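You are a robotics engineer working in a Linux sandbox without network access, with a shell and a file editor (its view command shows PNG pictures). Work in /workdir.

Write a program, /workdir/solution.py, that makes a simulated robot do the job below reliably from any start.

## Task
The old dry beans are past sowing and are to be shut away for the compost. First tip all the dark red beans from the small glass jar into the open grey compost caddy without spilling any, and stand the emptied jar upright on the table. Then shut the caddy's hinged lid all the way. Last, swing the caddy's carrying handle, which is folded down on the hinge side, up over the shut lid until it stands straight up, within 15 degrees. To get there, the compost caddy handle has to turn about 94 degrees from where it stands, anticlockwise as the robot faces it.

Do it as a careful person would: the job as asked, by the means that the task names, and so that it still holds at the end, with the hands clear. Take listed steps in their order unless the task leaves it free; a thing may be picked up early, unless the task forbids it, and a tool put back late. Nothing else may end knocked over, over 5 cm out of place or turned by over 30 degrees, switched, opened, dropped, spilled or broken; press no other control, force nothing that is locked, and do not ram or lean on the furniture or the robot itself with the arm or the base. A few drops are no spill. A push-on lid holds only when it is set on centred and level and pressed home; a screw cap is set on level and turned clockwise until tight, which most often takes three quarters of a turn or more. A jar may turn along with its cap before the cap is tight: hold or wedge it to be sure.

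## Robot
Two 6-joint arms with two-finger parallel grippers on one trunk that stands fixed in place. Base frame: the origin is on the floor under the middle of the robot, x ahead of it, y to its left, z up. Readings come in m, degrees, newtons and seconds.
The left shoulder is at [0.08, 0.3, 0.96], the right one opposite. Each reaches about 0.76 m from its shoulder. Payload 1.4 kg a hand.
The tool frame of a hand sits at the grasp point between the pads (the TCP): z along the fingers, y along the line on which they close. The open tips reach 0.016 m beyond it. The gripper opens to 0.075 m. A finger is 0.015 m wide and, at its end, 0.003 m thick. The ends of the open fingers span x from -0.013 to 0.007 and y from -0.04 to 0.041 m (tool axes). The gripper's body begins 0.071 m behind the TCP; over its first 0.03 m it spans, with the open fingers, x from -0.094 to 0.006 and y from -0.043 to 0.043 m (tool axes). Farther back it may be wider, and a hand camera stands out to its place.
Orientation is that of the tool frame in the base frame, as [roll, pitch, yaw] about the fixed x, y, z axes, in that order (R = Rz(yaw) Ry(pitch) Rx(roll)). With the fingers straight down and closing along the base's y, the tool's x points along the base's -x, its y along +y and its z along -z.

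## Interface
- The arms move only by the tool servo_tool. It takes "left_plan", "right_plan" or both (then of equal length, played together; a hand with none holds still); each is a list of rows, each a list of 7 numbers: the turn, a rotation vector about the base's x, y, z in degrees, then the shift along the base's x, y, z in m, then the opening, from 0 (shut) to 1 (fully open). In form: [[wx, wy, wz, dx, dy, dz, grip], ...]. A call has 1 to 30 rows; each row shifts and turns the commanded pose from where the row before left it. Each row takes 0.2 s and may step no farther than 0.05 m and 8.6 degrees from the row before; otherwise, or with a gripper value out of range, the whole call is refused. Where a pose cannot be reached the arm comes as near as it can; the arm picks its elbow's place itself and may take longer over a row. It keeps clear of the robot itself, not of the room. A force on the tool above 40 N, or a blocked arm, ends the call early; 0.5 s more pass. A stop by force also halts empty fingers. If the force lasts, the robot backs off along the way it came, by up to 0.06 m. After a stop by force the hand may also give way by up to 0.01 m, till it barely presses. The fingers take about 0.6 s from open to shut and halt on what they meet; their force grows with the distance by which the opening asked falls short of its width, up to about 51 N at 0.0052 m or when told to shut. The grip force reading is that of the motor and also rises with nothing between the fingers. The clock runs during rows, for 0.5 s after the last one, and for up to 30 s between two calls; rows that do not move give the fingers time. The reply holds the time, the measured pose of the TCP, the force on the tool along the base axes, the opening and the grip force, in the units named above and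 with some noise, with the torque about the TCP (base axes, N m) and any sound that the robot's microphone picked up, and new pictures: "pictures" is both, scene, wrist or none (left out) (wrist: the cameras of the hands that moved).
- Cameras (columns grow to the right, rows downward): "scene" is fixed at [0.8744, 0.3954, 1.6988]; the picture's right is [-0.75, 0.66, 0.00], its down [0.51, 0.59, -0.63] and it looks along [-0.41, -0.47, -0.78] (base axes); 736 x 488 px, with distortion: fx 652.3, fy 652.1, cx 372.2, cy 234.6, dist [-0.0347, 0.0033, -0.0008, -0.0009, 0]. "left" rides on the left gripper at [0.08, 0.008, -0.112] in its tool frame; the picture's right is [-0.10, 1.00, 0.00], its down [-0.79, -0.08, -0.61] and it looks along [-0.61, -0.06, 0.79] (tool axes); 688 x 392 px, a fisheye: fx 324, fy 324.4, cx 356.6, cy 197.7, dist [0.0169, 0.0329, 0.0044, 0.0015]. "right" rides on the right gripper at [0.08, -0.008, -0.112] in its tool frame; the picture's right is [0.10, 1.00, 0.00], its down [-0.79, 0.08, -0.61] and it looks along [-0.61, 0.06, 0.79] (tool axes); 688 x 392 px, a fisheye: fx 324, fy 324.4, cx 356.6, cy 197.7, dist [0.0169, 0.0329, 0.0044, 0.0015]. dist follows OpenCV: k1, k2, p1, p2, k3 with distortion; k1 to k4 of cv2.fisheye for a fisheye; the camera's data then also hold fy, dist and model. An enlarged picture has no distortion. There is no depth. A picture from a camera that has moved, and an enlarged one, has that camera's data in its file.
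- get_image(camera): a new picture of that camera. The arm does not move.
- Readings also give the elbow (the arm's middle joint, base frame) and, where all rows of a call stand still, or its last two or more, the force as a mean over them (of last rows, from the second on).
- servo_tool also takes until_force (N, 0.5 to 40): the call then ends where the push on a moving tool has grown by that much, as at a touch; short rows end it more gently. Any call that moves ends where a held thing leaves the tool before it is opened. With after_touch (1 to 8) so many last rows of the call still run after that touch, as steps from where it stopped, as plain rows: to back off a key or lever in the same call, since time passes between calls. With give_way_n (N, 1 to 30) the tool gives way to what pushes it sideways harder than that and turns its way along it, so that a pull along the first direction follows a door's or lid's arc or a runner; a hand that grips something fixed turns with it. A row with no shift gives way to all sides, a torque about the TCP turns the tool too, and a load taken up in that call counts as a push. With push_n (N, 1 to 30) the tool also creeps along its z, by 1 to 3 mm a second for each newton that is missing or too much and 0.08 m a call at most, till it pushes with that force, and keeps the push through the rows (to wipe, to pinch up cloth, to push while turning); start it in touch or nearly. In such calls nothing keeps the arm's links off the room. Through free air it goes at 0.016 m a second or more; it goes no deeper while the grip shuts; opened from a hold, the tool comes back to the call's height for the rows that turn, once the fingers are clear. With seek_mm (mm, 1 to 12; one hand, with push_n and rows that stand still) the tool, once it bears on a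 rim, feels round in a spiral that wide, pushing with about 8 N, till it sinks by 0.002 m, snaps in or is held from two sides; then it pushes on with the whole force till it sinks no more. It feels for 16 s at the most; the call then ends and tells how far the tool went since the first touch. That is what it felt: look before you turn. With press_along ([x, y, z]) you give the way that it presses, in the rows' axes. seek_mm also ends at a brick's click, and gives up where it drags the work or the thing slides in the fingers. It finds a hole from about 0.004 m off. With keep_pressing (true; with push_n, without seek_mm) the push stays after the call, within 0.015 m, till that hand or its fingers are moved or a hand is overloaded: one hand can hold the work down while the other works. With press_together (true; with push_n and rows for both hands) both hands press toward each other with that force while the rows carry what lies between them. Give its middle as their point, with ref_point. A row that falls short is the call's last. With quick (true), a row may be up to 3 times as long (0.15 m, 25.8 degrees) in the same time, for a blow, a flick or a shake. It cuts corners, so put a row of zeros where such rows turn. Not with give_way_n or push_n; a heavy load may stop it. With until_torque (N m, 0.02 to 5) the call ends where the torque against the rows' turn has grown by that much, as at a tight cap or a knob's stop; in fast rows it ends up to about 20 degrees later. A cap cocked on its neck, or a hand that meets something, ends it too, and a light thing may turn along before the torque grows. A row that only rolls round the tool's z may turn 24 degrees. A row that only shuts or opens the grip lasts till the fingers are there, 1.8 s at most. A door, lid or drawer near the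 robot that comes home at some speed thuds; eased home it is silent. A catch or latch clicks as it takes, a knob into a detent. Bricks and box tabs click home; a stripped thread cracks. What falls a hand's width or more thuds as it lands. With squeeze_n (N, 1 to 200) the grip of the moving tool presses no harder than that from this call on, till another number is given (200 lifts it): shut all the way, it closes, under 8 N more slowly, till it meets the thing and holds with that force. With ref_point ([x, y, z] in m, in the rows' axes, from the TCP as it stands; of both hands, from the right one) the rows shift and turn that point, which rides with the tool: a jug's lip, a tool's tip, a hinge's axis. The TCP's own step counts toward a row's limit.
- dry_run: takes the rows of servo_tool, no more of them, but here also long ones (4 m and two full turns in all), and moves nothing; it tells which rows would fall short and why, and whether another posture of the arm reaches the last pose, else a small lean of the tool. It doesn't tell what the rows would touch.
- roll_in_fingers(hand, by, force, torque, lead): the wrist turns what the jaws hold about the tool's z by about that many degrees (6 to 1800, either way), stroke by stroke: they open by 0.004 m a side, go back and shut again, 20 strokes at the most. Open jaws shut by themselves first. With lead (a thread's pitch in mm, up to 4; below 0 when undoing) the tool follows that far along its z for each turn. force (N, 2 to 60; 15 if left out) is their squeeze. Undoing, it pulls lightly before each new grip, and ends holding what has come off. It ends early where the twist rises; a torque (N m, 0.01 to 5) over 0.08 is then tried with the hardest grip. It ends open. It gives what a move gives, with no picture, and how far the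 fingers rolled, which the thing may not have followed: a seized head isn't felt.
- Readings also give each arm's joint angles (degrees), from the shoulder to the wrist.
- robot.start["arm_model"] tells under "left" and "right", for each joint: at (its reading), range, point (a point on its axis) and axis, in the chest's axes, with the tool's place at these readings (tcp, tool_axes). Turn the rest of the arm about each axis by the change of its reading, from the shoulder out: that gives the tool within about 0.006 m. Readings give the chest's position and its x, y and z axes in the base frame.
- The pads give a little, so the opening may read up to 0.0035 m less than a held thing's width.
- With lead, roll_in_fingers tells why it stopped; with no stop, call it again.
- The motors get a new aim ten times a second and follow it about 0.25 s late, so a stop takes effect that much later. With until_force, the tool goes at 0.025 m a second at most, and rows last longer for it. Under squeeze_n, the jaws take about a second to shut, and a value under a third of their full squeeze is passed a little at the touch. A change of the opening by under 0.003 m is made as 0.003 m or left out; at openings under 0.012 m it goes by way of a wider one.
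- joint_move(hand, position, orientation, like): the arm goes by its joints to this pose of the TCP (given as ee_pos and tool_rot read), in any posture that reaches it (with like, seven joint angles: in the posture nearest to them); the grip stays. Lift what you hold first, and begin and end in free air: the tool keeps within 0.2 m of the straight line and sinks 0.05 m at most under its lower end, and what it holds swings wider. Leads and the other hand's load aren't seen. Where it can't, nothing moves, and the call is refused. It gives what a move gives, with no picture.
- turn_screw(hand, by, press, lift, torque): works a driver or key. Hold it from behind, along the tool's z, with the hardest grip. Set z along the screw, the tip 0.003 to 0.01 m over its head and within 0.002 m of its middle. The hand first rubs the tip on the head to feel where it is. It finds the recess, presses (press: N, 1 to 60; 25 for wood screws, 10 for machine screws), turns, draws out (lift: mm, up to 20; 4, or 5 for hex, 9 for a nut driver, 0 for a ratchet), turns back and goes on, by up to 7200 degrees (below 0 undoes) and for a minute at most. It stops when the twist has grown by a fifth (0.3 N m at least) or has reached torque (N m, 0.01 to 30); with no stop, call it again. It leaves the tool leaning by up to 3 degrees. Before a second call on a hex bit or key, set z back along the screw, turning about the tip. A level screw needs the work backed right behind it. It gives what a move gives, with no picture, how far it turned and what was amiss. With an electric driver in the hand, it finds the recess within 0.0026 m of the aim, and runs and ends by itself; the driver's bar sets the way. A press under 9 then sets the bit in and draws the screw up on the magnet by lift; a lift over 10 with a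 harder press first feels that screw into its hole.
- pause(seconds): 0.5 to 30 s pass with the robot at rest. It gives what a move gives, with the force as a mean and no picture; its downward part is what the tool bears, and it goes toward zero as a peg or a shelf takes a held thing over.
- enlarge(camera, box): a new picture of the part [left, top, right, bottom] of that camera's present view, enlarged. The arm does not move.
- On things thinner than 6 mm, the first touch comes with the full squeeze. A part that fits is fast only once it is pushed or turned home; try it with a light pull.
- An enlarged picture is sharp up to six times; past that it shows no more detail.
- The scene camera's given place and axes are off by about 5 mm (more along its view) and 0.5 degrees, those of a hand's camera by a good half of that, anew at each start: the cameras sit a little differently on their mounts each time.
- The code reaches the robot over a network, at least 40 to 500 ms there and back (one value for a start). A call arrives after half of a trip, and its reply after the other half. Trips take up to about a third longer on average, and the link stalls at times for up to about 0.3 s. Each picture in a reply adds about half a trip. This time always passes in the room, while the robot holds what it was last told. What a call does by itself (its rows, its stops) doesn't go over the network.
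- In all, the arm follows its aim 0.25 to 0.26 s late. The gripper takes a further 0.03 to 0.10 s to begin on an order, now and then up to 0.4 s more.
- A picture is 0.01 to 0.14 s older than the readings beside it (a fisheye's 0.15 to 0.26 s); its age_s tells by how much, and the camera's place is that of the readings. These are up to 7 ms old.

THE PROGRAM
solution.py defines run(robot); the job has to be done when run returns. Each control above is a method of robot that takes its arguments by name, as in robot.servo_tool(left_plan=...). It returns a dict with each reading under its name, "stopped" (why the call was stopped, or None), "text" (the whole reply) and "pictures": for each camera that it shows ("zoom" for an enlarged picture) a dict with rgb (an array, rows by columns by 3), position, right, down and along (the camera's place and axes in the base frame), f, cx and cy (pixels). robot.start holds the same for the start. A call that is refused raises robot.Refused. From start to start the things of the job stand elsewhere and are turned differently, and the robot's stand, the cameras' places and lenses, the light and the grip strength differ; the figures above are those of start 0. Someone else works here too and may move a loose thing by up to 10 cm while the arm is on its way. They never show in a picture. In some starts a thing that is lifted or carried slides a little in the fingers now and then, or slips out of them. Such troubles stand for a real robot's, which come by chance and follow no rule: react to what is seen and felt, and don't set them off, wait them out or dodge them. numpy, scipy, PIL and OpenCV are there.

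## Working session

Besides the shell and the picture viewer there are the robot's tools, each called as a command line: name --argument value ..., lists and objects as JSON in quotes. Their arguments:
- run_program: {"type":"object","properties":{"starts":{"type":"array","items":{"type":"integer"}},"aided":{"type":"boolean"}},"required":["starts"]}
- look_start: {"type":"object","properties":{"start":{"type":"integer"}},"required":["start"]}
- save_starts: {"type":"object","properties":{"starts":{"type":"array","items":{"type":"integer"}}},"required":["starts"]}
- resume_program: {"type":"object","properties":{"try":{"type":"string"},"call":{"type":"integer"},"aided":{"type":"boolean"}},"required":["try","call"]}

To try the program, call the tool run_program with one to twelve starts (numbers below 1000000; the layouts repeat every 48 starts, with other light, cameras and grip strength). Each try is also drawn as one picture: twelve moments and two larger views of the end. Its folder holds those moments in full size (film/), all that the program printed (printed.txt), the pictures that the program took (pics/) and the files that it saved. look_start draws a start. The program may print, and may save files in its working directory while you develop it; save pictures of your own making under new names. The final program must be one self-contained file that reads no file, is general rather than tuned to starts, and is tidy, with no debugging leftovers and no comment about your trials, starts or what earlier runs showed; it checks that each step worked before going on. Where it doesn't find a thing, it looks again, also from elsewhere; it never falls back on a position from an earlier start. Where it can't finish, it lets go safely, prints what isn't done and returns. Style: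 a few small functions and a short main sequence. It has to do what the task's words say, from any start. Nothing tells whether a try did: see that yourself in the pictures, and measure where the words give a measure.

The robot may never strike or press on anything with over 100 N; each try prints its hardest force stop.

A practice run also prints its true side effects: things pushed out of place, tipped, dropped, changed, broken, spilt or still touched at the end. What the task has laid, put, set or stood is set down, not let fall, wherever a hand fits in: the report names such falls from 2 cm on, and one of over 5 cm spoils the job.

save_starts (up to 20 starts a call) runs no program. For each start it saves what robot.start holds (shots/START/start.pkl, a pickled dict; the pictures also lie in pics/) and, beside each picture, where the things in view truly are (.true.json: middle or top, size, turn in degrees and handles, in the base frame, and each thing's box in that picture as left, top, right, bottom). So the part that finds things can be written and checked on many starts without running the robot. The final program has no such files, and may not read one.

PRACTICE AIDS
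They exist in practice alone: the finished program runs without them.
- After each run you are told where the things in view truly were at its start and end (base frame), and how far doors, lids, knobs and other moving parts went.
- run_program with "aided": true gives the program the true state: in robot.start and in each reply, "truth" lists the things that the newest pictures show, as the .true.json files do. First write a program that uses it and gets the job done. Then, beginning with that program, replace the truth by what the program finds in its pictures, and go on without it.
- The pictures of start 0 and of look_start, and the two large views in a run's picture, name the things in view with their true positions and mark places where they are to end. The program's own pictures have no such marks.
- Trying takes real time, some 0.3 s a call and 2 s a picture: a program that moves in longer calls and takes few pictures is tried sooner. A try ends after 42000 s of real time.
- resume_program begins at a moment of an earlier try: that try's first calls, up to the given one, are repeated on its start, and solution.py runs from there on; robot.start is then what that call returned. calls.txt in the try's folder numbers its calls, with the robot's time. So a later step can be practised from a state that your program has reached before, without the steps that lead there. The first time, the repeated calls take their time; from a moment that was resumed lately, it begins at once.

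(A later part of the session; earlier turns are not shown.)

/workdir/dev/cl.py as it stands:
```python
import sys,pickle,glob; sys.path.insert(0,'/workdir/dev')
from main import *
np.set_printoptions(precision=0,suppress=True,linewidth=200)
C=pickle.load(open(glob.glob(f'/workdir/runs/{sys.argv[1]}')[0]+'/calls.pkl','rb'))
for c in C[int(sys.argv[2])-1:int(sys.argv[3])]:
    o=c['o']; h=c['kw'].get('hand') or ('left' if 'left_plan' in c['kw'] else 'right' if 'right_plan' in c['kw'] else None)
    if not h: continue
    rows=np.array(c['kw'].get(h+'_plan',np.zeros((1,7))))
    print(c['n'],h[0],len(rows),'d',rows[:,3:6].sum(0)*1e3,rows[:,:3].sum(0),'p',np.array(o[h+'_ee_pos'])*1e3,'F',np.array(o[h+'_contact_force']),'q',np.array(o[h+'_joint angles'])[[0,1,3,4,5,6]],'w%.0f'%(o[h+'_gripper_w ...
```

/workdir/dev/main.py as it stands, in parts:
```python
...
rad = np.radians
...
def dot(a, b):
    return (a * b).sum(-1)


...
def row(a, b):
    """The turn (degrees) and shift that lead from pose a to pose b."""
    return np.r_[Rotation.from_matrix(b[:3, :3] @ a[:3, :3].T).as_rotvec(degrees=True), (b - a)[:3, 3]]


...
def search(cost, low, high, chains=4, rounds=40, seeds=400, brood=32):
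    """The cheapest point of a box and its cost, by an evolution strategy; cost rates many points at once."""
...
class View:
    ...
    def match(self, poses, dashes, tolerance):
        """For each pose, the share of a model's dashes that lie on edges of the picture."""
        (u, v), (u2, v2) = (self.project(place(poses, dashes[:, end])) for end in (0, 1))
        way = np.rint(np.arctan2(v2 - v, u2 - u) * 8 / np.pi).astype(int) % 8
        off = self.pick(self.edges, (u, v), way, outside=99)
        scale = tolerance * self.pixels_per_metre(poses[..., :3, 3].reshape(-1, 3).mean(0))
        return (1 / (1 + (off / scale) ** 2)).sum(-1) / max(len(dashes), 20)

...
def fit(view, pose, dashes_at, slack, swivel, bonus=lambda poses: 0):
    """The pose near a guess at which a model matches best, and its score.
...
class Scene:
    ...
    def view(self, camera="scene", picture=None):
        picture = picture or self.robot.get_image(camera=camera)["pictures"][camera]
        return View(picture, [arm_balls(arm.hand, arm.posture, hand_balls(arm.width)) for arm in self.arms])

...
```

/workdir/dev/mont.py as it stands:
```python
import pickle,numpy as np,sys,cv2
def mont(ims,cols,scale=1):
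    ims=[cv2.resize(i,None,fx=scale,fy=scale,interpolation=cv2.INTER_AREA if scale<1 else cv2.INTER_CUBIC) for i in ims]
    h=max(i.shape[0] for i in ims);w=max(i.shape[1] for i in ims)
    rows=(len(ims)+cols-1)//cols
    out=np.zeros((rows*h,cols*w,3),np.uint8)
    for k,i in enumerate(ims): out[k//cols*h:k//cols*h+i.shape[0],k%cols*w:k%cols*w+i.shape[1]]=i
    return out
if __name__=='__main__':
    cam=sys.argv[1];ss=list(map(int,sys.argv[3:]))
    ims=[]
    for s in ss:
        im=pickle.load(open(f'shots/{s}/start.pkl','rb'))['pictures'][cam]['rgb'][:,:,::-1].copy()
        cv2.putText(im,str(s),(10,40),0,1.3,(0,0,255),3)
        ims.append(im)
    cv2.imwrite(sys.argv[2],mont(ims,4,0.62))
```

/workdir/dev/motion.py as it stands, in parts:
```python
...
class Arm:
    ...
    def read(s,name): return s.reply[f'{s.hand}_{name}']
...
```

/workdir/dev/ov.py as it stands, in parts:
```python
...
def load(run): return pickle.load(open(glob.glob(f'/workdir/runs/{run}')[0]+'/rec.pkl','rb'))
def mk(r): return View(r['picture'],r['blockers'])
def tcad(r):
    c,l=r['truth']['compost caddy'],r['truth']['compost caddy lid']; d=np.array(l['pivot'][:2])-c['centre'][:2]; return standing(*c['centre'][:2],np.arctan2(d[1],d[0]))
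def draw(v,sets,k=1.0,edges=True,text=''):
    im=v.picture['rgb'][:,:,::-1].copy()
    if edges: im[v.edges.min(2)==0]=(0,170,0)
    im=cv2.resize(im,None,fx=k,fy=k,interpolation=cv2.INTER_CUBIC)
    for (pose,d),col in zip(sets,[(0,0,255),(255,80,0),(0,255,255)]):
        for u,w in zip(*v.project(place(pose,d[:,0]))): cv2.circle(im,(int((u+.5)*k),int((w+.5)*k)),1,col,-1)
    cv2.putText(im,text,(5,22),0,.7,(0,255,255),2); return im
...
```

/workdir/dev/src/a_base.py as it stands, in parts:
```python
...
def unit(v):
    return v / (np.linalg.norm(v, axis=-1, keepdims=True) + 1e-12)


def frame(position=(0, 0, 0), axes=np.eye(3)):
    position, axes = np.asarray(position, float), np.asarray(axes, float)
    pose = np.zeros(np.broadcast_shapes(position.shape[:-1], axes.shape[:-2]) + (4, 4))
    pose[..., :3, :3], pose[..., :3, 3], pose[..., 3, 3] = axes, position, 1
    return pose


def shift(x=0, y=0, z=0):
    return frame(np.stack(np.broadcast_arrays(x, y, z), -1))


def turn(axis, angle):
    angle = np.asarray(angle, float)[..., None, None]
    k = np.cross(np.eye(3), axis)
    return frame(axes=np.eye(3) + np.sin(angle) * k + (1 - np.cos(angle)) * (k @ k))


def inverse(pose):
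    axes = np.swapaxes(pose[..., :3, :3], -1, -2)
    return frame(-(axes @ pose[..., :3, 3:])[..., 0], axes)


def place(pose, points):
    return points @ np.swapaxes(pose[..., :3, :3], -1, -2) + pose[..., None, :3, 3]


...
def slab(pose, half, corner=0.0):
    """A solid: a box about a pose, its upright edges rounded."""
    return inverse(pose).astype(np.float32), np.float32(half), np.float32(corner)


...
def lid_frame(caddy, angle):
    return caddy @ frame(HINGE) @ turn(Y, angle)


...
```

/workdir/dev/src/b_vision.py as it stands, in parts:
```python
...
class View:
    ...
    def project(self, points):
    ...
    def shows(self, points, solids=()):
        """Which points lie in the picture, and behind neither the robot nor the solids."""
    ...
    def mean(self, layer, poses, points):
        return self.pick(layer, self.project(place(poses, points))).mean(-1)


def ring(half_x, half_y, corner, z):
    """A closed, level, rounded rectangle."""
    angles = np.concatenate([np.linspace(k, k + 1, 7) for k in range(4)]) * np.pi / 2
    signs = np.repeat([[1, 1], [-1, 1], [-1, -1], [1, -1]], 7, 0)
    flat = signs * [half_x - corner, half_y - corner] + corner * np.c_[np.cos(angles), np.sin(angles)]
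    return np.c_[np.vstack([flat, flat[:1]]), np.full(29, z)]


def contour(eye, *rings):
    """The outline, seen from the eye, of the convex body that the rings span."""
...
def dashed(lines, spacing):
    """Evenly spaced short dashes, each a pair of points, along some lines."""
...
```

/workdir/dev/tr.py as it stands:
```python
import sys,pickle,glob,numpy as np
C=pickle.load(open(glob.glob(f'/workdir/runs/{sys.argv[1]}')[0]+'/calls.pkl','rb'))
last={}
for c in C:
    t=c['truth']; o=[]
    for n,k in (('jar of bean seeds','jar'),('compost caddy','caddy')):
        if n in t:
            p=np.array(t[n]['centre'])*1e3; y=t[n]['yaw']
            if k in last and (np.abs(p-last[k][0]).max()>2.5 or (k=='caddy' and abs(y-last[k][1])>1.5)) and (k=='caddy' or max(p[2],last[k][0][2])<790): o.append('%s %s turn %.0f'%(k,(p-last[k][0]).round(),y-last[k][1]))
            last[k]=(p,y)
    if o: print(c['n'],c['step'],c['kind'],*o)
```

```bash
cd /workdir/dev; python cl.py 024_start22 12 32; python tr.py 024_start22; python cl.py 024_start22 45 56
```

```text
13 r 6 d [44.  2. -9.] [ 0. -1. -0.] p [ 765. -300.  857.] F [ 3. -1.  0.] q [  0.  65.  64. -22.  90.   0.] w75   
14 r 2 d [ 0.  1. -6.] [-0.  1.  0.] p [ 765. -299.  849.] F [-9. -0.  2.] q [  0.  66.  64. -22.  90.   0.] w75   
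16 r 6 d [ 43.   1. -12.] [-0. -0.  0.] p [ 810. -296.  844.] F [-17.   0.   3.] q [ 0. 83. 30. -7. 90.  0.] w75   
17 r 2 d [-1. -2. -6.] [-0.  1. -0.] p [ 807. -296.  828.] F [-14.   0.   2.] q [ 0. 85. 28. -5. 90.  0.] w75   
18 r 2 d [ 2. -1.  9.] [-0. -1. -0.] p [ 812. -296.  848.] F [-14.  -1.   2.] q [ 0. 85. 26. -4. 90.  0.] w75   
19 r 2 d [ -3.  -1. -13.] [ 0.  1. -0.] p [ 809. -297.  827.] F [ 9.  0. -2.] q [ 0. 86. 26. -5. 90.  0.] w75   
20 r 2 d [ 2. -0. 12.] [-0. -1.  0.] p [ 804. -298.  818.] F [16.  0. -4.] q [ 0. 85. 28. -4. 90.  0.] w75   
21 r 2 d [ 6.  1. 23.] [ 0. -3.  0.] p [ 807. -298.  832.] F [ 5.  0. -3.] q [ 0. 85. 28. -4. 90.  0.] w75   
22 r 2 d [2. 1. 7.] [-0. -1.  0.] p [ 813. -296.  853.] F [ 2. -0. -1.] q [ 0. 84. 27. -6. 90.  0.] w75   
24 r 2 d [ 0. -1. -2.] [-0.  0. -0.] p [ 815. -297.  859.] F [3. 0. 0.] q [ 0. 84. 27. -6. 90.  0.] w75   
25 r 2 d [ -4.  -1. -19.] [-0.  2.  0.] p [ 817. -297.  856.] F [6. 1. 0.] q [ 0. 84. 27. -8. 90.  0.] w75   
26 r 2 d [ -8.  -1. -20.] [-0.  4.  0.] p [ 814. -298.  854.] F [-13.   1.   4.] q [ 0. 84. 26. -5. 90.  0.] w75   
27 r 2 d [ -4.   1. -20.] [-0.  2.  0.] p [ 816. -299.  850.] F [-16.   0.   6.] q [ 0. 85. 25. -6. 90.  0.] w75   
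28 r 2 d [-2.  1. -8.] [-0.  1.  0.] p [ 818. -298.  852.] F [ 8. -0.  3.] q [ 0. 86. 24. -8. 90.  0.] w75   
29 r 2 d [-0. -0.  0.] [-0.  0. -0.] p [ 817. -297.  853.] F [-6. -1.  4.] q [ 0. 85. 26. -8. 90.  0.] w75   
30 r 2 d [-0. -1.  0.] [-0.  0. -0.] p [ 818. -298.  856.] F [-8. -0.  5.] q [ 0. 85. 26. -9. 90.  0.] w75   
31 r 3 d [0. 0. 0.] [0. 0. 0.] p [ 815. -303.  847.] F [ 8. -1.  4.] q [ 0. 85. 26. -7. 91. -1.] w3   
32 r 3 d [0. 0. 0.] [0. 0. 0.] p [ 814. -308.  844.] F [ 3. -0.  5.] q [-0. 85. 26. -7. 92. -1.] w74   
31 tip_beans servo_tool jar [-9. 19.  1.] turn 60
55 tip_beans servo_tool jar [ 0. -4.  0.] turn 0
57 tip_beans servo_tool jar [0. 0. 4.] turn 0
79 tip_beans servo_tool jar [ 7. -2.  0.] turn -11
82 tip_beans servo_tool jar [ 0. -3.  0.] turn -1
112 stand_jar servo_tool jar [-6.  1. -3.] turn -3
169 raise_handle servo_tool caddy [-6.  3.  2.] turn -4
170 raise_handle servo_tool caddy [-3.  9. -2.] turn -2
45 r 4 d [30.  2. -7.] [ 0. -1.  0.] p [ 762. -280.  845.] F [-10.  -1.   1.] q [  2.  65.  64. -22.  90.   0.] w74   
47 r 6 d [43.  6. -8.] [-0. -0.  0.] p [ 811. -273.  848.] F [-3. -0.  1.] q [ 2. 83. 28. -6. 90.  0.] w74   
48 r 2 d [-2. -1. -9.] [-0.  1. -0.] p [ 800. -274.  811.] F [-3. -0. -1.] q [ 2. 85. 30. -4. 90.  0.] w74   
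49 r 2 d [ 7.  0. 25.] [ 0. -3. -0.] p [ 811. -272.  850.] F [-16.  -1.   3.] q [ 2. 84. 26. -4. 90.  0.] w74   
50 r 2 d [ -3.  -2. -16.] [-0.  1. -0.] p [ 811. -275.  841.] F [-5.  0.  2.] q [ 2. 85. 26. -4. 90.  0.] w74   
51 r 2 d [-2.  1. -4.] [-0.  1.  0.] p [ 808. -274.  835.] F [-3. -1.  1.] q [ 2. 85. 26. -3. 90.  0.] w74   
53 r 2 d [ 0. -4. -2.] [ 0.  0. -0.] p [ 804. -276.  816.] F [10.  1. -3.] q [ 2. 86. 26. -3. 90.  0.] w74   
54 r 2 d [ 4. -2. 15.] [ 0. -2.  0.] p [ 808. -276.  834.] F [-11.  -0.   1.] q [ 2. 85. 26. -4. 90. -0.] w74   
55 r 3 d [0. 0. 0.] [0. 0. 0.] p [ 810. -277.  836.] F [11.  0. -0.] q [ 2. 86. 25. -3. 90. -0.] w65   
```

```bash
cd /workdir/dev; python - <<'E'
from ov import *
R=load('024_start1')
for k,v in R[-1]['truth'].items():
    if 'caddy' in k: print(k,v)
for run in ['024_start1','024_start12','024_start20','024_start22','024_start25','024_start43']:
    print(run,[(r['n'],r['camera'][0]) for r in load(run) if r['step']=='raise_handle'])
ims=[]
for run in ['024_start1','024_start12','024_start20']:
    R=[r for r in load(run) if r['step']=='raise_handle' and r['camera']!='scene']
    for r in R[:3]:
        im=r['picture']['rgb'][:,:,::-1].copy(); cv2.putText(im,f"{run} {r['n']}",(5,22),0,.7,(0,255,255),2); ims.append(im)
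cv2.imwrite('v.png',mont(ims,3))
E
```

```text
compost caddy {'name': 'compost caddy', 'centre': [0.622, 0.131, 0.834], 'size': [0.216, 0.19, 0.188], 'yaw': -168.0, 'tilt': 0, 'foot_top_z': [0.74, 0.928]}
compost caddy lid {'name': 'compost caddy lid', 'centre': [0.622, 0.132, 0.935], 'handles': [[0.601, 0.23, 0.933]], 'moves': 'turns', 'axis': [0.98, 0.21, 0.0], 'pivot': [0.642, 0.038, 0.929], 'now': -0.0, 'shut_open': [0.0, 108.0]}
compost caddy handle {'name': 'compost caddy handle', 'centre': [0.623, 0.127, 0.994], 'handles': [[0.624, 0.125, 1.027]], 'moves': 'turns', 'axis': [-0.98, -0.21, 0.0], 'pivot': [0.622, 0.131, 0.9], 'now': -2.7, 'shut_open': [-94.0, 94.0]}
024_start1 [(77, 's'), (78, 's'), (81, 's'), (82, 'l'), (86, 'l'), (88, 'l'), (98, 's'), (99, 's'), (104, 's'), (105, 's')]
024_start12 [(76, 's'), (77, 's'), (81, 's'), (82, 'r'), (86, 'r'), (88, 'r'), (98, 's'), (99, 's'), (107, 's'), (108, 's'), (113, 's'), (114, 's')]
024_start20 [(104, 's'), (105, 's'), (109, 's'), (110, 'r'), (114, 'r'), (116, 'r'), (126, 's'), (127, 's'), (132, 's'), (133, 's')]
024_start22 [(135, 's'), (136, 's'), (140, 's'), (141, 'r'), (145, 'r'), (147, 'r'), (154, 's'), (155, 's'), (159, 's'), (160, 'r'), (164, 'r'), (167, 'r'), (177, 's'), (178, 's'), (186, 's'), (187, 's'), (192, 's'), (193, 's')]
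024_start25 [(102, 's'), (103, 's'), (106, 's'), (107, 'l'), (111, 'l'), (114, 'l'), (121, 's'), (122, 's'), (128, 's'), (129, 's')]
024_start43 [(83, 's'), (84, 's'), (88, 's'), (89, 'r'), (93, 'r'), (95, 'r'), (99, 's'), (100, 's'), (103, 's'), (104, 's'), (106, 's'), (107, 's'), (113, 's'), (114, 's'), (115, 's'), (116, 's'), (120, 's'), (121, 'r'), (125, 'r'), (127, 'r'), (133, 's'), (134, 's'), (140, 's'), (141, 's'), (146, 's'), (147, 's')]
```

View /workdir/dev/v.png

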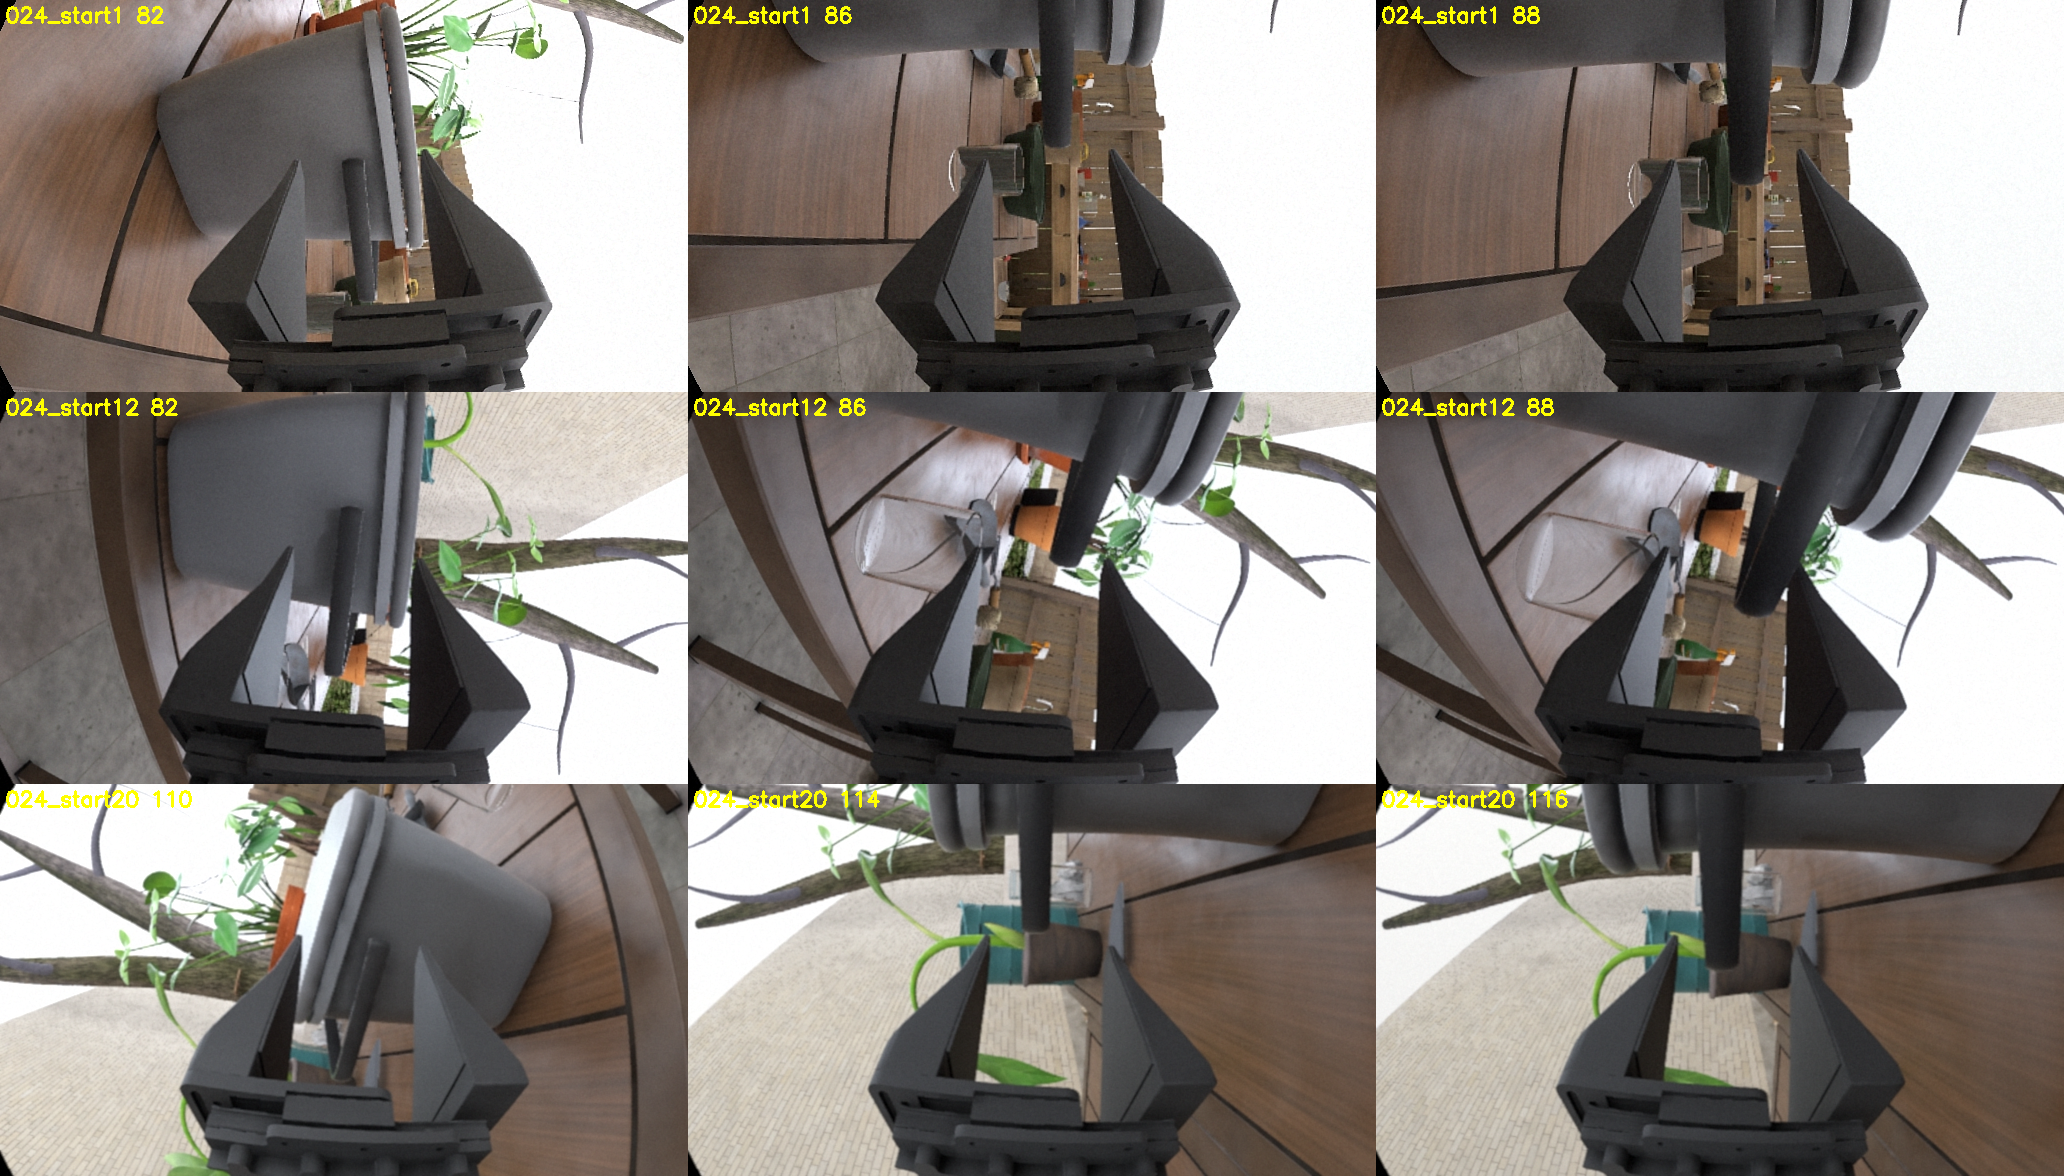

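```bash
cd /workdir/dev; cat > k1.py <<'E'
from ov import *
from scipy.optimize import least_squares
from scipy.ndimage import map_coordinates
P0=dict(bx=.075,bc=.028,tx=.089,tc=.03,bandx=.095,bandc=.036,z0=.178,z1=.188,lx=.095,lc=.036,l0=.0005,l1=.0125,lr=.005,sw=.0065,st=.004,HR=.127,HW=.112,HB=.015,PZ=.16)
def strapP(u,p):
    W,B,R=p['HW'],p['HB'],p['HR']
    straight, sign = W - B, np.sign(u)
    bend = np.clip((np.abs(u) - straight) / B, 0, np.pi / 2)
    rest = np.maximum(np.abs(u) - straight - B * np.pi / 2, 0)
    return (shift(0, np.clip(u, -straight, straight), R - B) @ turn(X, -sign * bend) @ shift(0, sign * rest, B) @ turn(X, np.pi))
def lines(eye,lid,ang,p):
    at = shift(z=p['PZ'])@turn(Y,-ang) @ strapP(np.linspace(-0.225, 0.225, 91),p)
    across = unit(np.cross(at[:, :3, 1], eye - at[:, :3, 3]))
    half = np.hypot(p['sw'] * dot(across, at[:, :3, 0]), p['st'] * dot(across, at[:, :3, 2]))[:, None]
    L=[at[:, :3, 3] + half * across, at[:, :3, 3] - half * across]
    cover = lid_frame(frame(), lid) @ shift(-0.095)
    r=lambda x,c,z:ring(x,x+.013,c,z)
    lr=p['lr']; k=lr*(1-.7071)
    L+=[contour(eye, r(p['bx'],p['bc'],.002), r(p['tx'],p['tc'],p['z0'])),
        contour(eye,*[place(cover,r(p['lx']-i,p['lc']-i,z)) for i,z in ((lr,p['l0']),(k,p['l0']+k),(0,p['l0']+lr),(0,p['l1']-lr),(k,p['l1']-k),(lr,p['l1']))]),
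        contour(eye, r(p['bandx'],p['bandc'],p['z0']), r(p['bandx'],p['bandc'],p['z1'])), r(p['bandx'],p['bandc'],p['z0']),r(p['bandx'],p['bandc'],p['z1'])]
    return L
def dashes(v,caddy,lid,ang,p,sp=.005):
    eye = place(inverse(caddy), v.eye[None])[0]
    cover = lid_frame(frame(), lid) @ shift(-0.095)
    solids = [slab(caddy @ shift(z=0.09), (0.07, 0.083, 0.09), 0.026), slab(caddy @ shift(z=0.14), (0.08, 0.093, 0.04), 0.028), slab(caddy @ shift(z=0.183), (0.092, 0.105, 0.005), 0.034),
              slab(caddy @ cover @ shift(z=0.006), (0.09, 0.103, 0.006), 0.034)]
    d=dashed(lines(eye,lid,ang,p),sp)
    return d[v.shows(place(caddy,d[:,0]),solids)]
if __name__=='__main__':
  ims=[]; out=[]
  for run in ['024_start1','024_start12','024_start20','024_start22','024_start25','024_start43']:
    R=[r for r in load(run) if r['step']=='raise_handle' and r['camera']!='scene' and r['fits']]
    for r in R[:1]:
        v=mk(r); ang=rad(r['truth']['compost caddy handle']['now']); f=tcad(r)
        f,s=fit(v,f,lambda q:dashes(v,q,0,ang,P0),[.03]*3,[.09]*3)
        f,s=fit(v,f,lambda q:dashes(v,q,0,ang,P0),[.008]*3,[.03]*3)
        print(run,s,row(tcad(r),f)*[1,1,1,1e3,1e3,1e3],row(r['fits'][0][1],f)*[1,1,1,1e3,1e3,1e3])
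        d=dashes(v,f,0,ang,P0); u,w=v.project(place(f,d[:,0])); k=2.2
        im=draw(v,[(f,d)],k,edges=False); c=int(np.clip((u.mean()+20)*k-330,0,688*k-660)); ims.append(im[:700,c:c+660])
  cv2.imwrite('v.png',mont(ims,3))
E
OMP_NUM_THREADS=1 python k1.py
```

```text
024_start1 0.6073289681904439 [ 1.4  2.5  1.  -3.3  4.8 -5.6] [ 0.5  1.8  2.8 -3.1  5.5 -0.8]
024_start12 0.6000775141612191 [  1.    2.9  -3.4 -14.3  -1.3   4.2] [-0.8  0.6 -4.8 -2.1 -8.1  8.1]
024_start20 0.5301326441826982 [-2.4  1.2  0.1  1.8 -6.6 -4.5] [ 0.2  1.3  1.1 -0.1  0.9 -1.2]
024_start22 0.3640293888239791 [ 3.8 -3.3  4.7 24.8 -3.2 18.8] [  0.5  -0.2   5.8  14.2 -16.3  10.3]
024_start25 0.5603329784788121 [ -4.5   2.2  -2.6  -8.2 -33.1  13.6] [ 0.3  1.3 -1.7  1.1 -0.7 -2.6]
024_start43 0.5975321540667303 [-0.9 -0.4  0.8 -6.6  7.   3.6] [-0.5 -0.2 -0.   0.4 -1.   0.6]
```

View /workdir/dev/v.png

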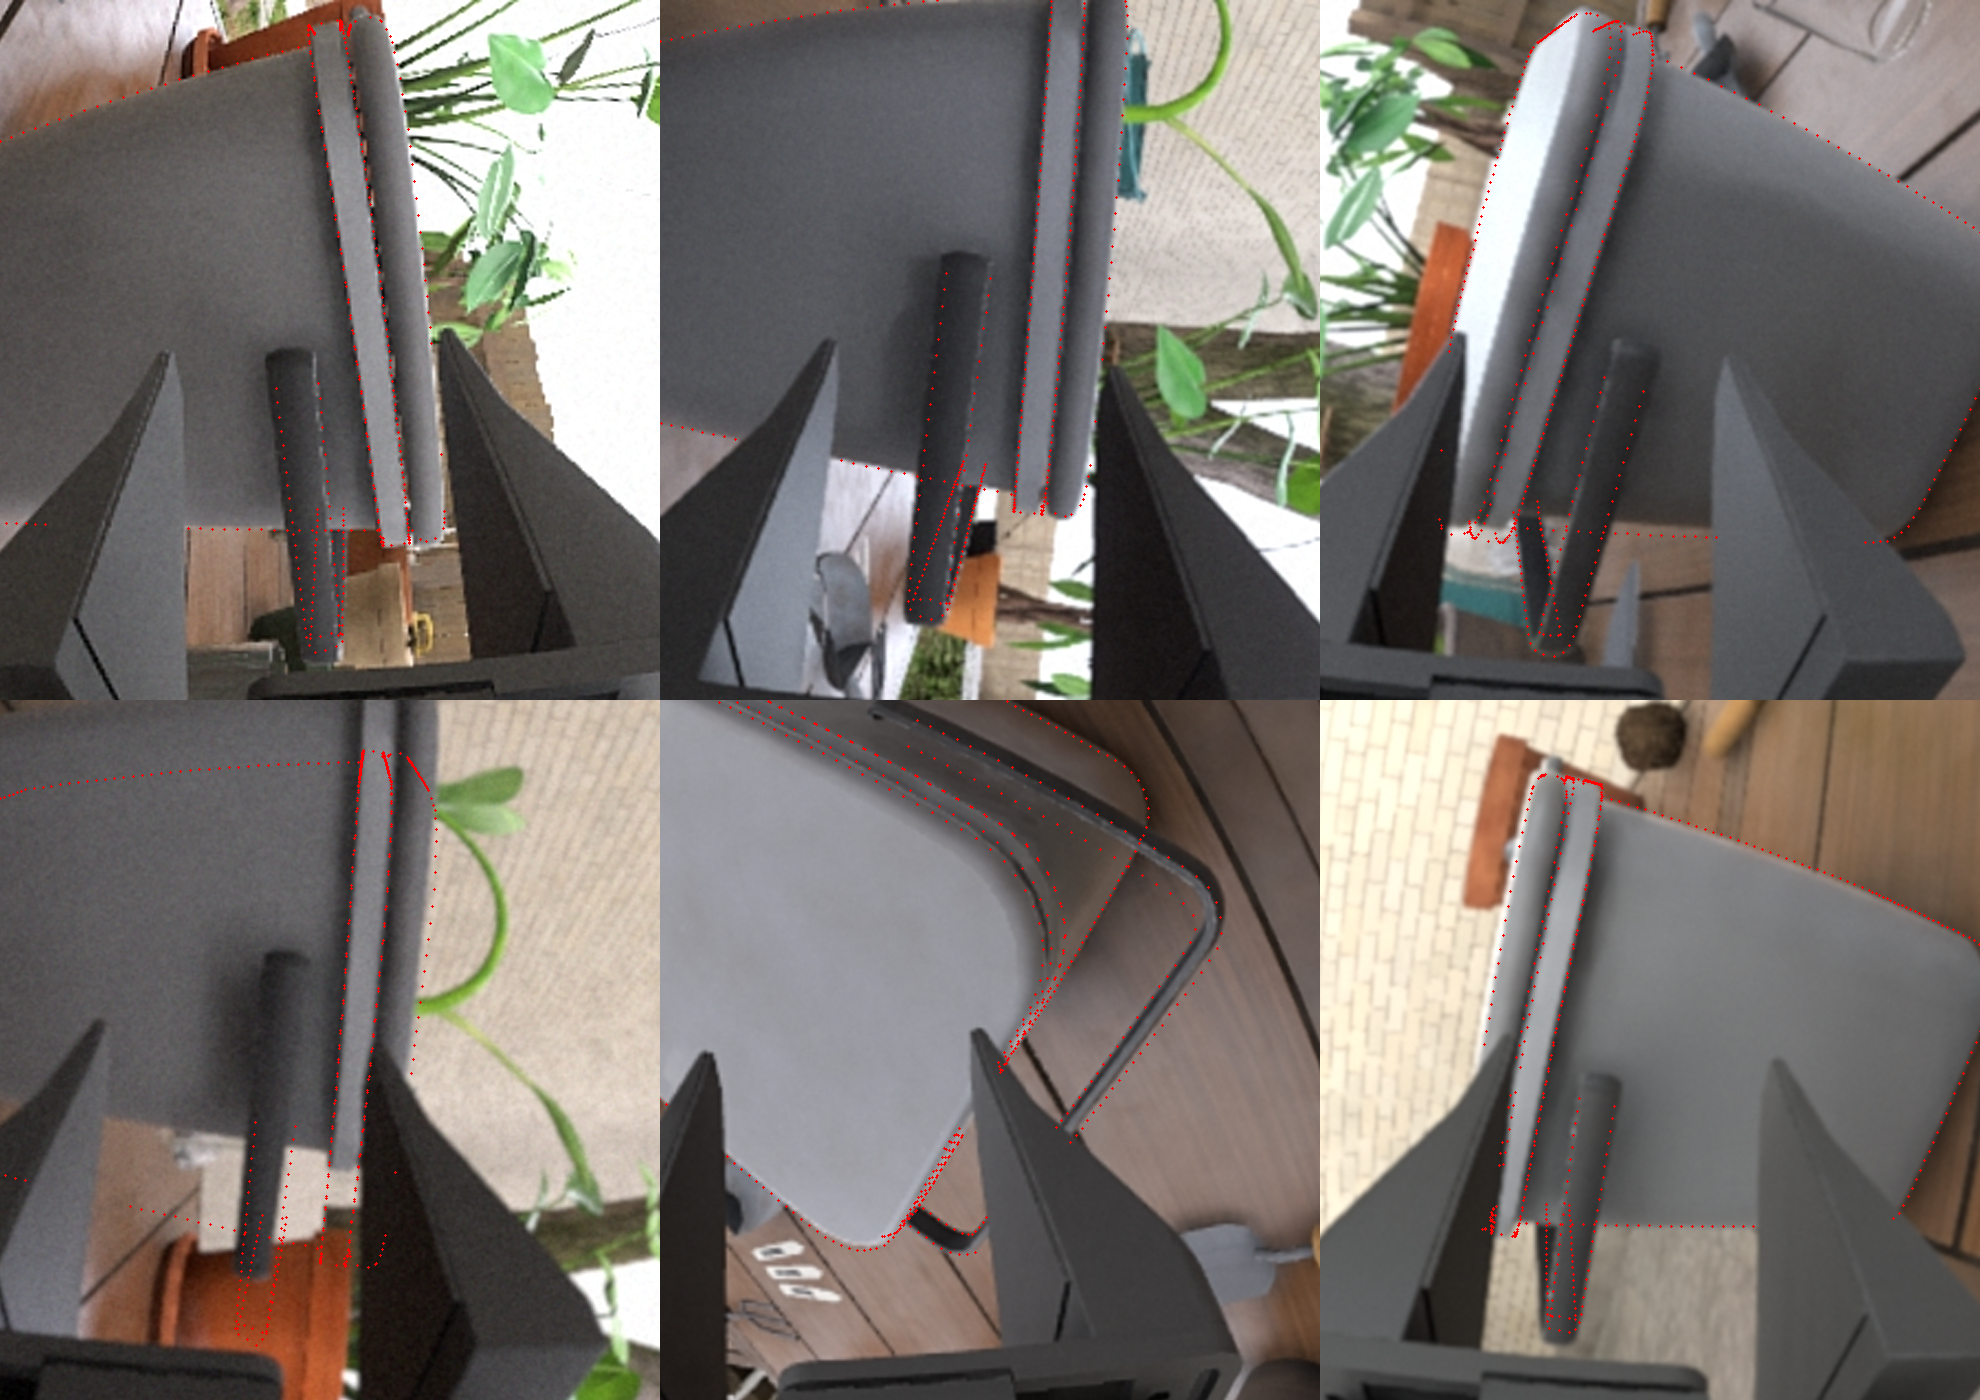

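```bash
cd /workdir/dev; cat > k2.py <<'E'
from k1 import *
import main
P=dict(P0,sw=.0075,st=.002)
def fit2(view, pose, dashes_at, stages):
    for slack,sw,tolerance,chains in stages:
        dashes = dashes_at(pose)
        if len(dashes) < 8: return pose, 0.0
        middle = frame(dashes[:, 0].mean(0)); box=np.r_[[slack]*3,[sw]*3]
        def moved(v): return pose @ middle @ frame(v[..., :3], Rotation.from_rotvec(v[..., 3:]).as_matrix()) @ inverse(middle)
        def cost(v): return 0.02 * ((v / box) ** 2).sum(-1) - view.match(moved(v), dashes, tolerance)
        v, price = search(cost, -box, box, chains=chains, rounds=25); pose = moved(v)
    return pose, view.match(pose,dashes_at(pose),.0015)
D=[]
for run in ['024_start1','024_start12','024_start20','024_start22','024_start25','024_start43']:
    R=[r for r in load(run) if r['step']=='raise_handle']
    prev=None
    for r in R:
        v=mk(r); ang=rad(r['truth']['compost caddy handle']['now']); t=tcad(r); g=lambda q:dashes(v,q,0,ang,P)
        if r['camera']!='scene':
            if r['fits']: f,s=fit2(v,t,g,[(.05,.1,.005,8),(.012,.04,.0015,3)])
            else: f,s=fit2(v,prev@t,g,[(.02,.05,.003,8),(.006,.03,.001,3)])
            prev=f@inverse(t)
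        elif 'dist' not in r['picture'] or not np.any(r['picture']['dist']):
            f,s=fit2(v,t,g,[(.02,.02,.004,3),(.006,.01,.0015,2)])
        else: continue
        print(run,r['n'],r['camera'],'%.2f'%s,row(t,f)*[1,1,1,1e3,1e3,1e3],flush=True)
        D.append((run,r,f,ang,s))
pickle.dump(D,open('k2.pkl','wb'))
E
time OMP_NUM_THREADS=1 python k2.py
```

```text
024_start1 78 scene 0.66 [ 0.6 -0.6 -0.4  6.2 -5.1 -4.6]
024_start1 82 left 0.59 [ 1.5  1.9  0.  -2.8  3.9 -4.3]
024_start1 86 left 0.66 [ 0.9 -0.1  0.4  2.8  6.6  1.7]
024_start1 88 left 0.66 [0.9 0.3 1.  2.4 7.5 2. ]
024_start1 99 scene 0.62 [-0.2 -1.  -0.8  6.6 -5.6 -3.8]
024_start1 105 scene 0.60 [-0.2 -1.1 -0.8  6.4 -5.8 -4.4]
024_start12 77 scene 0.65 [ 0.2  0.2  0.2  2.  -4.5  4.4]
024_start12 82 right 0.59 [  1.4   2.6  -1.1 -15.    1.1   5. ]
024_start12 86 right 0.58 [  2.    1.5  -0.3 -11.4   4.   13.5]
024_start12 88 right 0.57 [ 1.9  1.5 -1.9 -9.6  2.1 12.8]
024_start12 99 scene 0.59 [  0.1  -0.    0.2   0.3 -10.    0.6]
024_start12 108 scene 0.61 [ 0.2 -0.2 -0.2  1.5 -7.7  1.8]
024_start12 114 scene 0.60 [-0.1  0.   0.   0.6 -7.7  1.7]
024_start20 105 scene 0.70 [-0.1 -0.6 -0.2  2.9  5.5 -0.7]
024_start20 110 right 0.54 [-2.5  1.2  0.1  1.2 -6.6 -4.4]
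024_start20 114 right 0.58 [-0.7  0.3  0.8  9.6 -3.1 -0.8]
024_start20 116 right 0.53 [-0.5 -1.1  2.7 19.5  2.8  2.8]
024_start20 127 scene 0.61 [ 0.2 -0.4  0.2  2.   7.3 -2.3]
024_start20 133 scene 0.60 [ 0.1 -0.5  0.3  2.5  6.9 -1.4]
024_start22 136 scene 0.74 [ -0.6   0.   -0.1   2.4 -10.5  -3.4]
024_start22 141 right 0.45 [ 3.6 -2.9 -3.5 10.1  0.3 17.6]
024_start22 145 right 0.63 [-0.  -2.2 -3.2 -1.9  9.3 11.2]
024_start22 147 right 0.63 [ 0.6 -2.2 -3.2 -2.7 11.5 11.4]
024_start22 155 scene 0.73 [ -0.5   0.    0.2   2.3 -10.7  -2.7]
024_start22 160 right 0.64 [-0.4 -1.7 -0.8 -6.2  7.  10. ]
024_start22 164 right 0.63 [-0.5 -1.7 -0.2 -9.8  6.1  9.4]
024_start22 167 right 0.62 [ 0.8 -2.4  0.5 -8.6 10.1 10.9]
024_start22 178 scene 0.60 [-0.2 -0.4  0.4  1.2 -8.6 -4.7]
024_start22 187 scene 0.64 [-0.3  0.  -0.1  1.  -8.4 -4. ]
024_start22 193 scene 0.64 [-0.5  0.2  0.3  0.5 -9.  -4.6]
024_start25 103 scene 0.65 [ -0.5   0.   -0.1  -3.4 -12.8  -0.3]
024_start25 107 left 0.59 [ -4.2   2.5  -2.   -9.4 -32.8  13.7]
024_start25 111 left 0.68 [-3.   1.2 -3.3 -3.5 -6.9  5.4]
024_start25 114 left 0.72 [-2.7  1.9 -3.7 -4.6 -2.5  3.4]
024_start25 122 scene 0.64 [ -0.4  -0.1   0.1  -4.5 -11.8  -0.1]
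024_start25 129 scene 0.64 [ -0.3  -0.2   0.1  -2.9 -12.8   0.4]
024_start43 84 scene 0.67 [-0.6 -0.5  0.2  4.6 -7.4 -0.9]
024_start43 89 right 0.62 [-0.8  0.   0.8 -7.7  7.2  3.8]
024_start43 93 right 0.58 [  0.4   1.2   1.7 -12.4   5.4   2.2]
024_start43 95 right 0.60 [  1.6   1.1   2.9 -12.   10.2   3.3]
024_start43 100 scene 0.63 [-0.4 -0.1 -0.4  3.5 -5.4 -2. ]
024_start43 104 scene 0.61 [-0.5 -0.3 -0.4  4.1 -6.3 -1.6]
024_start43 107 scene 0.60 [-0.3 -0.2 -0.2  3.6 -4.1 -3.3]
024_start43 114 scene 0.69 [-0.7 -0.6 -0.2  4.9 -6.2 -2.9]
024_start43 116 scene 0.69 [-0.6 -0.6 -0.4  4.9 -6.8 -2. ]
024_start43 121 right 0.60 [-1.8  0.5  0.6 -7.9  6.3  1.4]
024_start43 125 right 0.59 [  0.1   1.3   2.7 -13.3   5.3   1.7]
024_start43 127 right 0.57 [  0.5   1.3   4.1 -13.7   8.2   1.6]
024_start43 134 scene 0.65 [-0.5 -0.2 -0.7  4.3 -6.9 -0.8]
024_start43 141 scene 0.67 [-0.4 -0.1 -0.2  4.7 -8.9  1.1]
024_start43 147 scene 0.64 [-0.5 -0.3 -0.7  3.9 -6.4 -1.1]
real	0m29.604s
user	0m28.432s
sys	0m1.265s
```

```bash
cd /workdir/dev; cat > k3.py <<'E'
from k1 import *
exec(open('k2.py').read().split('D=[]')[0].split('import main')[1])
D=pickle.load(open('k2.pkl','rb'))
D=[(mk(r),f,ang,r['camera']) for run,r,f,ang,s in D if s>.55 and (r['camera']!='scene' or r['n']%2)]
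def score(p): return np.mean([v.match(f,dashes(v,f,0,a,p,.006),.001) for v,f,a,c in D])
for it in range(3):
    for k in P:
        if k in('PZ',): continue
        step=.003 if k in('bc','tc','bandc','lc','HB') else .0007
        sc=[score(dict(P,**{k:P[k]+d*step})) for d in (-1,0,1)]
        d=int(np.argmax(sc))-1
        while d:
            P[k]+=d*step; best=max(sc); n=score(dict(P,**{k:P[k]+d*step}))
            if n>best: sc=[n]
            else: break
    D=[(v,fit2(v,f,lambda q:dashes(v,q,0,a,P),[(.004,.02,.001,2)])[0],a,c) for v,f,a,c in D]
    print('%.3f'%score(P),{k:round(x*1e3,1) for k,x in P.items()},flush=True)
pickle.dump(P,open('P.pkl','wb'))
ims=[draw(v,[(f,dashes(v,f,0,a,P,.003))],1.0,edges=False) for v,f,a,c in D if c!='scene']
cv2.imwrite('v.png',mont([ims[i] for i in (1,2,4,5,7,8,11,12,13,14,15,17)],3))
E
time OMP_NUM_THREADS=1 python k3.py
```

```text
0.538 {'bx': 75.0, 'bc': 28.0, 'tx': 89.0, 'tc': 30.0, 'bandx': 95.0, 'bandc': 39.0, 'z0': 178.0, 'z1': 188.0, 'lx': 95.0, 'lc': 36.0, 'l0': -0.2, 'l1': 12.5, 'lr': 5.0, 'sw': 7.5, 'st': 2.7, 'HR': 127.0, 'HW': 112.7, 'HB': 15.0, 'PZ': 160.0}
0.540 {'bx': 75.0, 'bc': 28.0, 'tx': 89.0, 'tc': 30.0, 'bandx': 95.0, 'bandc': 39.0, 'z0': 178.0, 'z1': 188.0, 'lx': 95.0, 'lc': 36.0, 'l0': -0.9, 'l1': 12.5, 'lr': 5.0, 'sw': 7.5, 'st': 2.7, 'HR': 127.0, 'HW': 113.4, 'HB': 15.0, 'PZ': 160.0}
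0.554 {'bx': 75.0, 'bc': 28.0, 'tx': 88.3, 'tc': 30.0, 'bandx': 95.0, 'bandc': 39.0, 'z0': 178.0, 'z1': 188.0, 'lx': 95.0, 'lc': 36.0, 'l0': -0.9, 'l1': 12.5, 'lr': 5.0, 'sw': 7.5, 'st': 2.7, 'HR': 127.0, 'HW': 113.4, 'HB': 15.0, 'PZ': 160.0}
real	1m30.427s
user	1m29.320s
sys	0m1.131s
```

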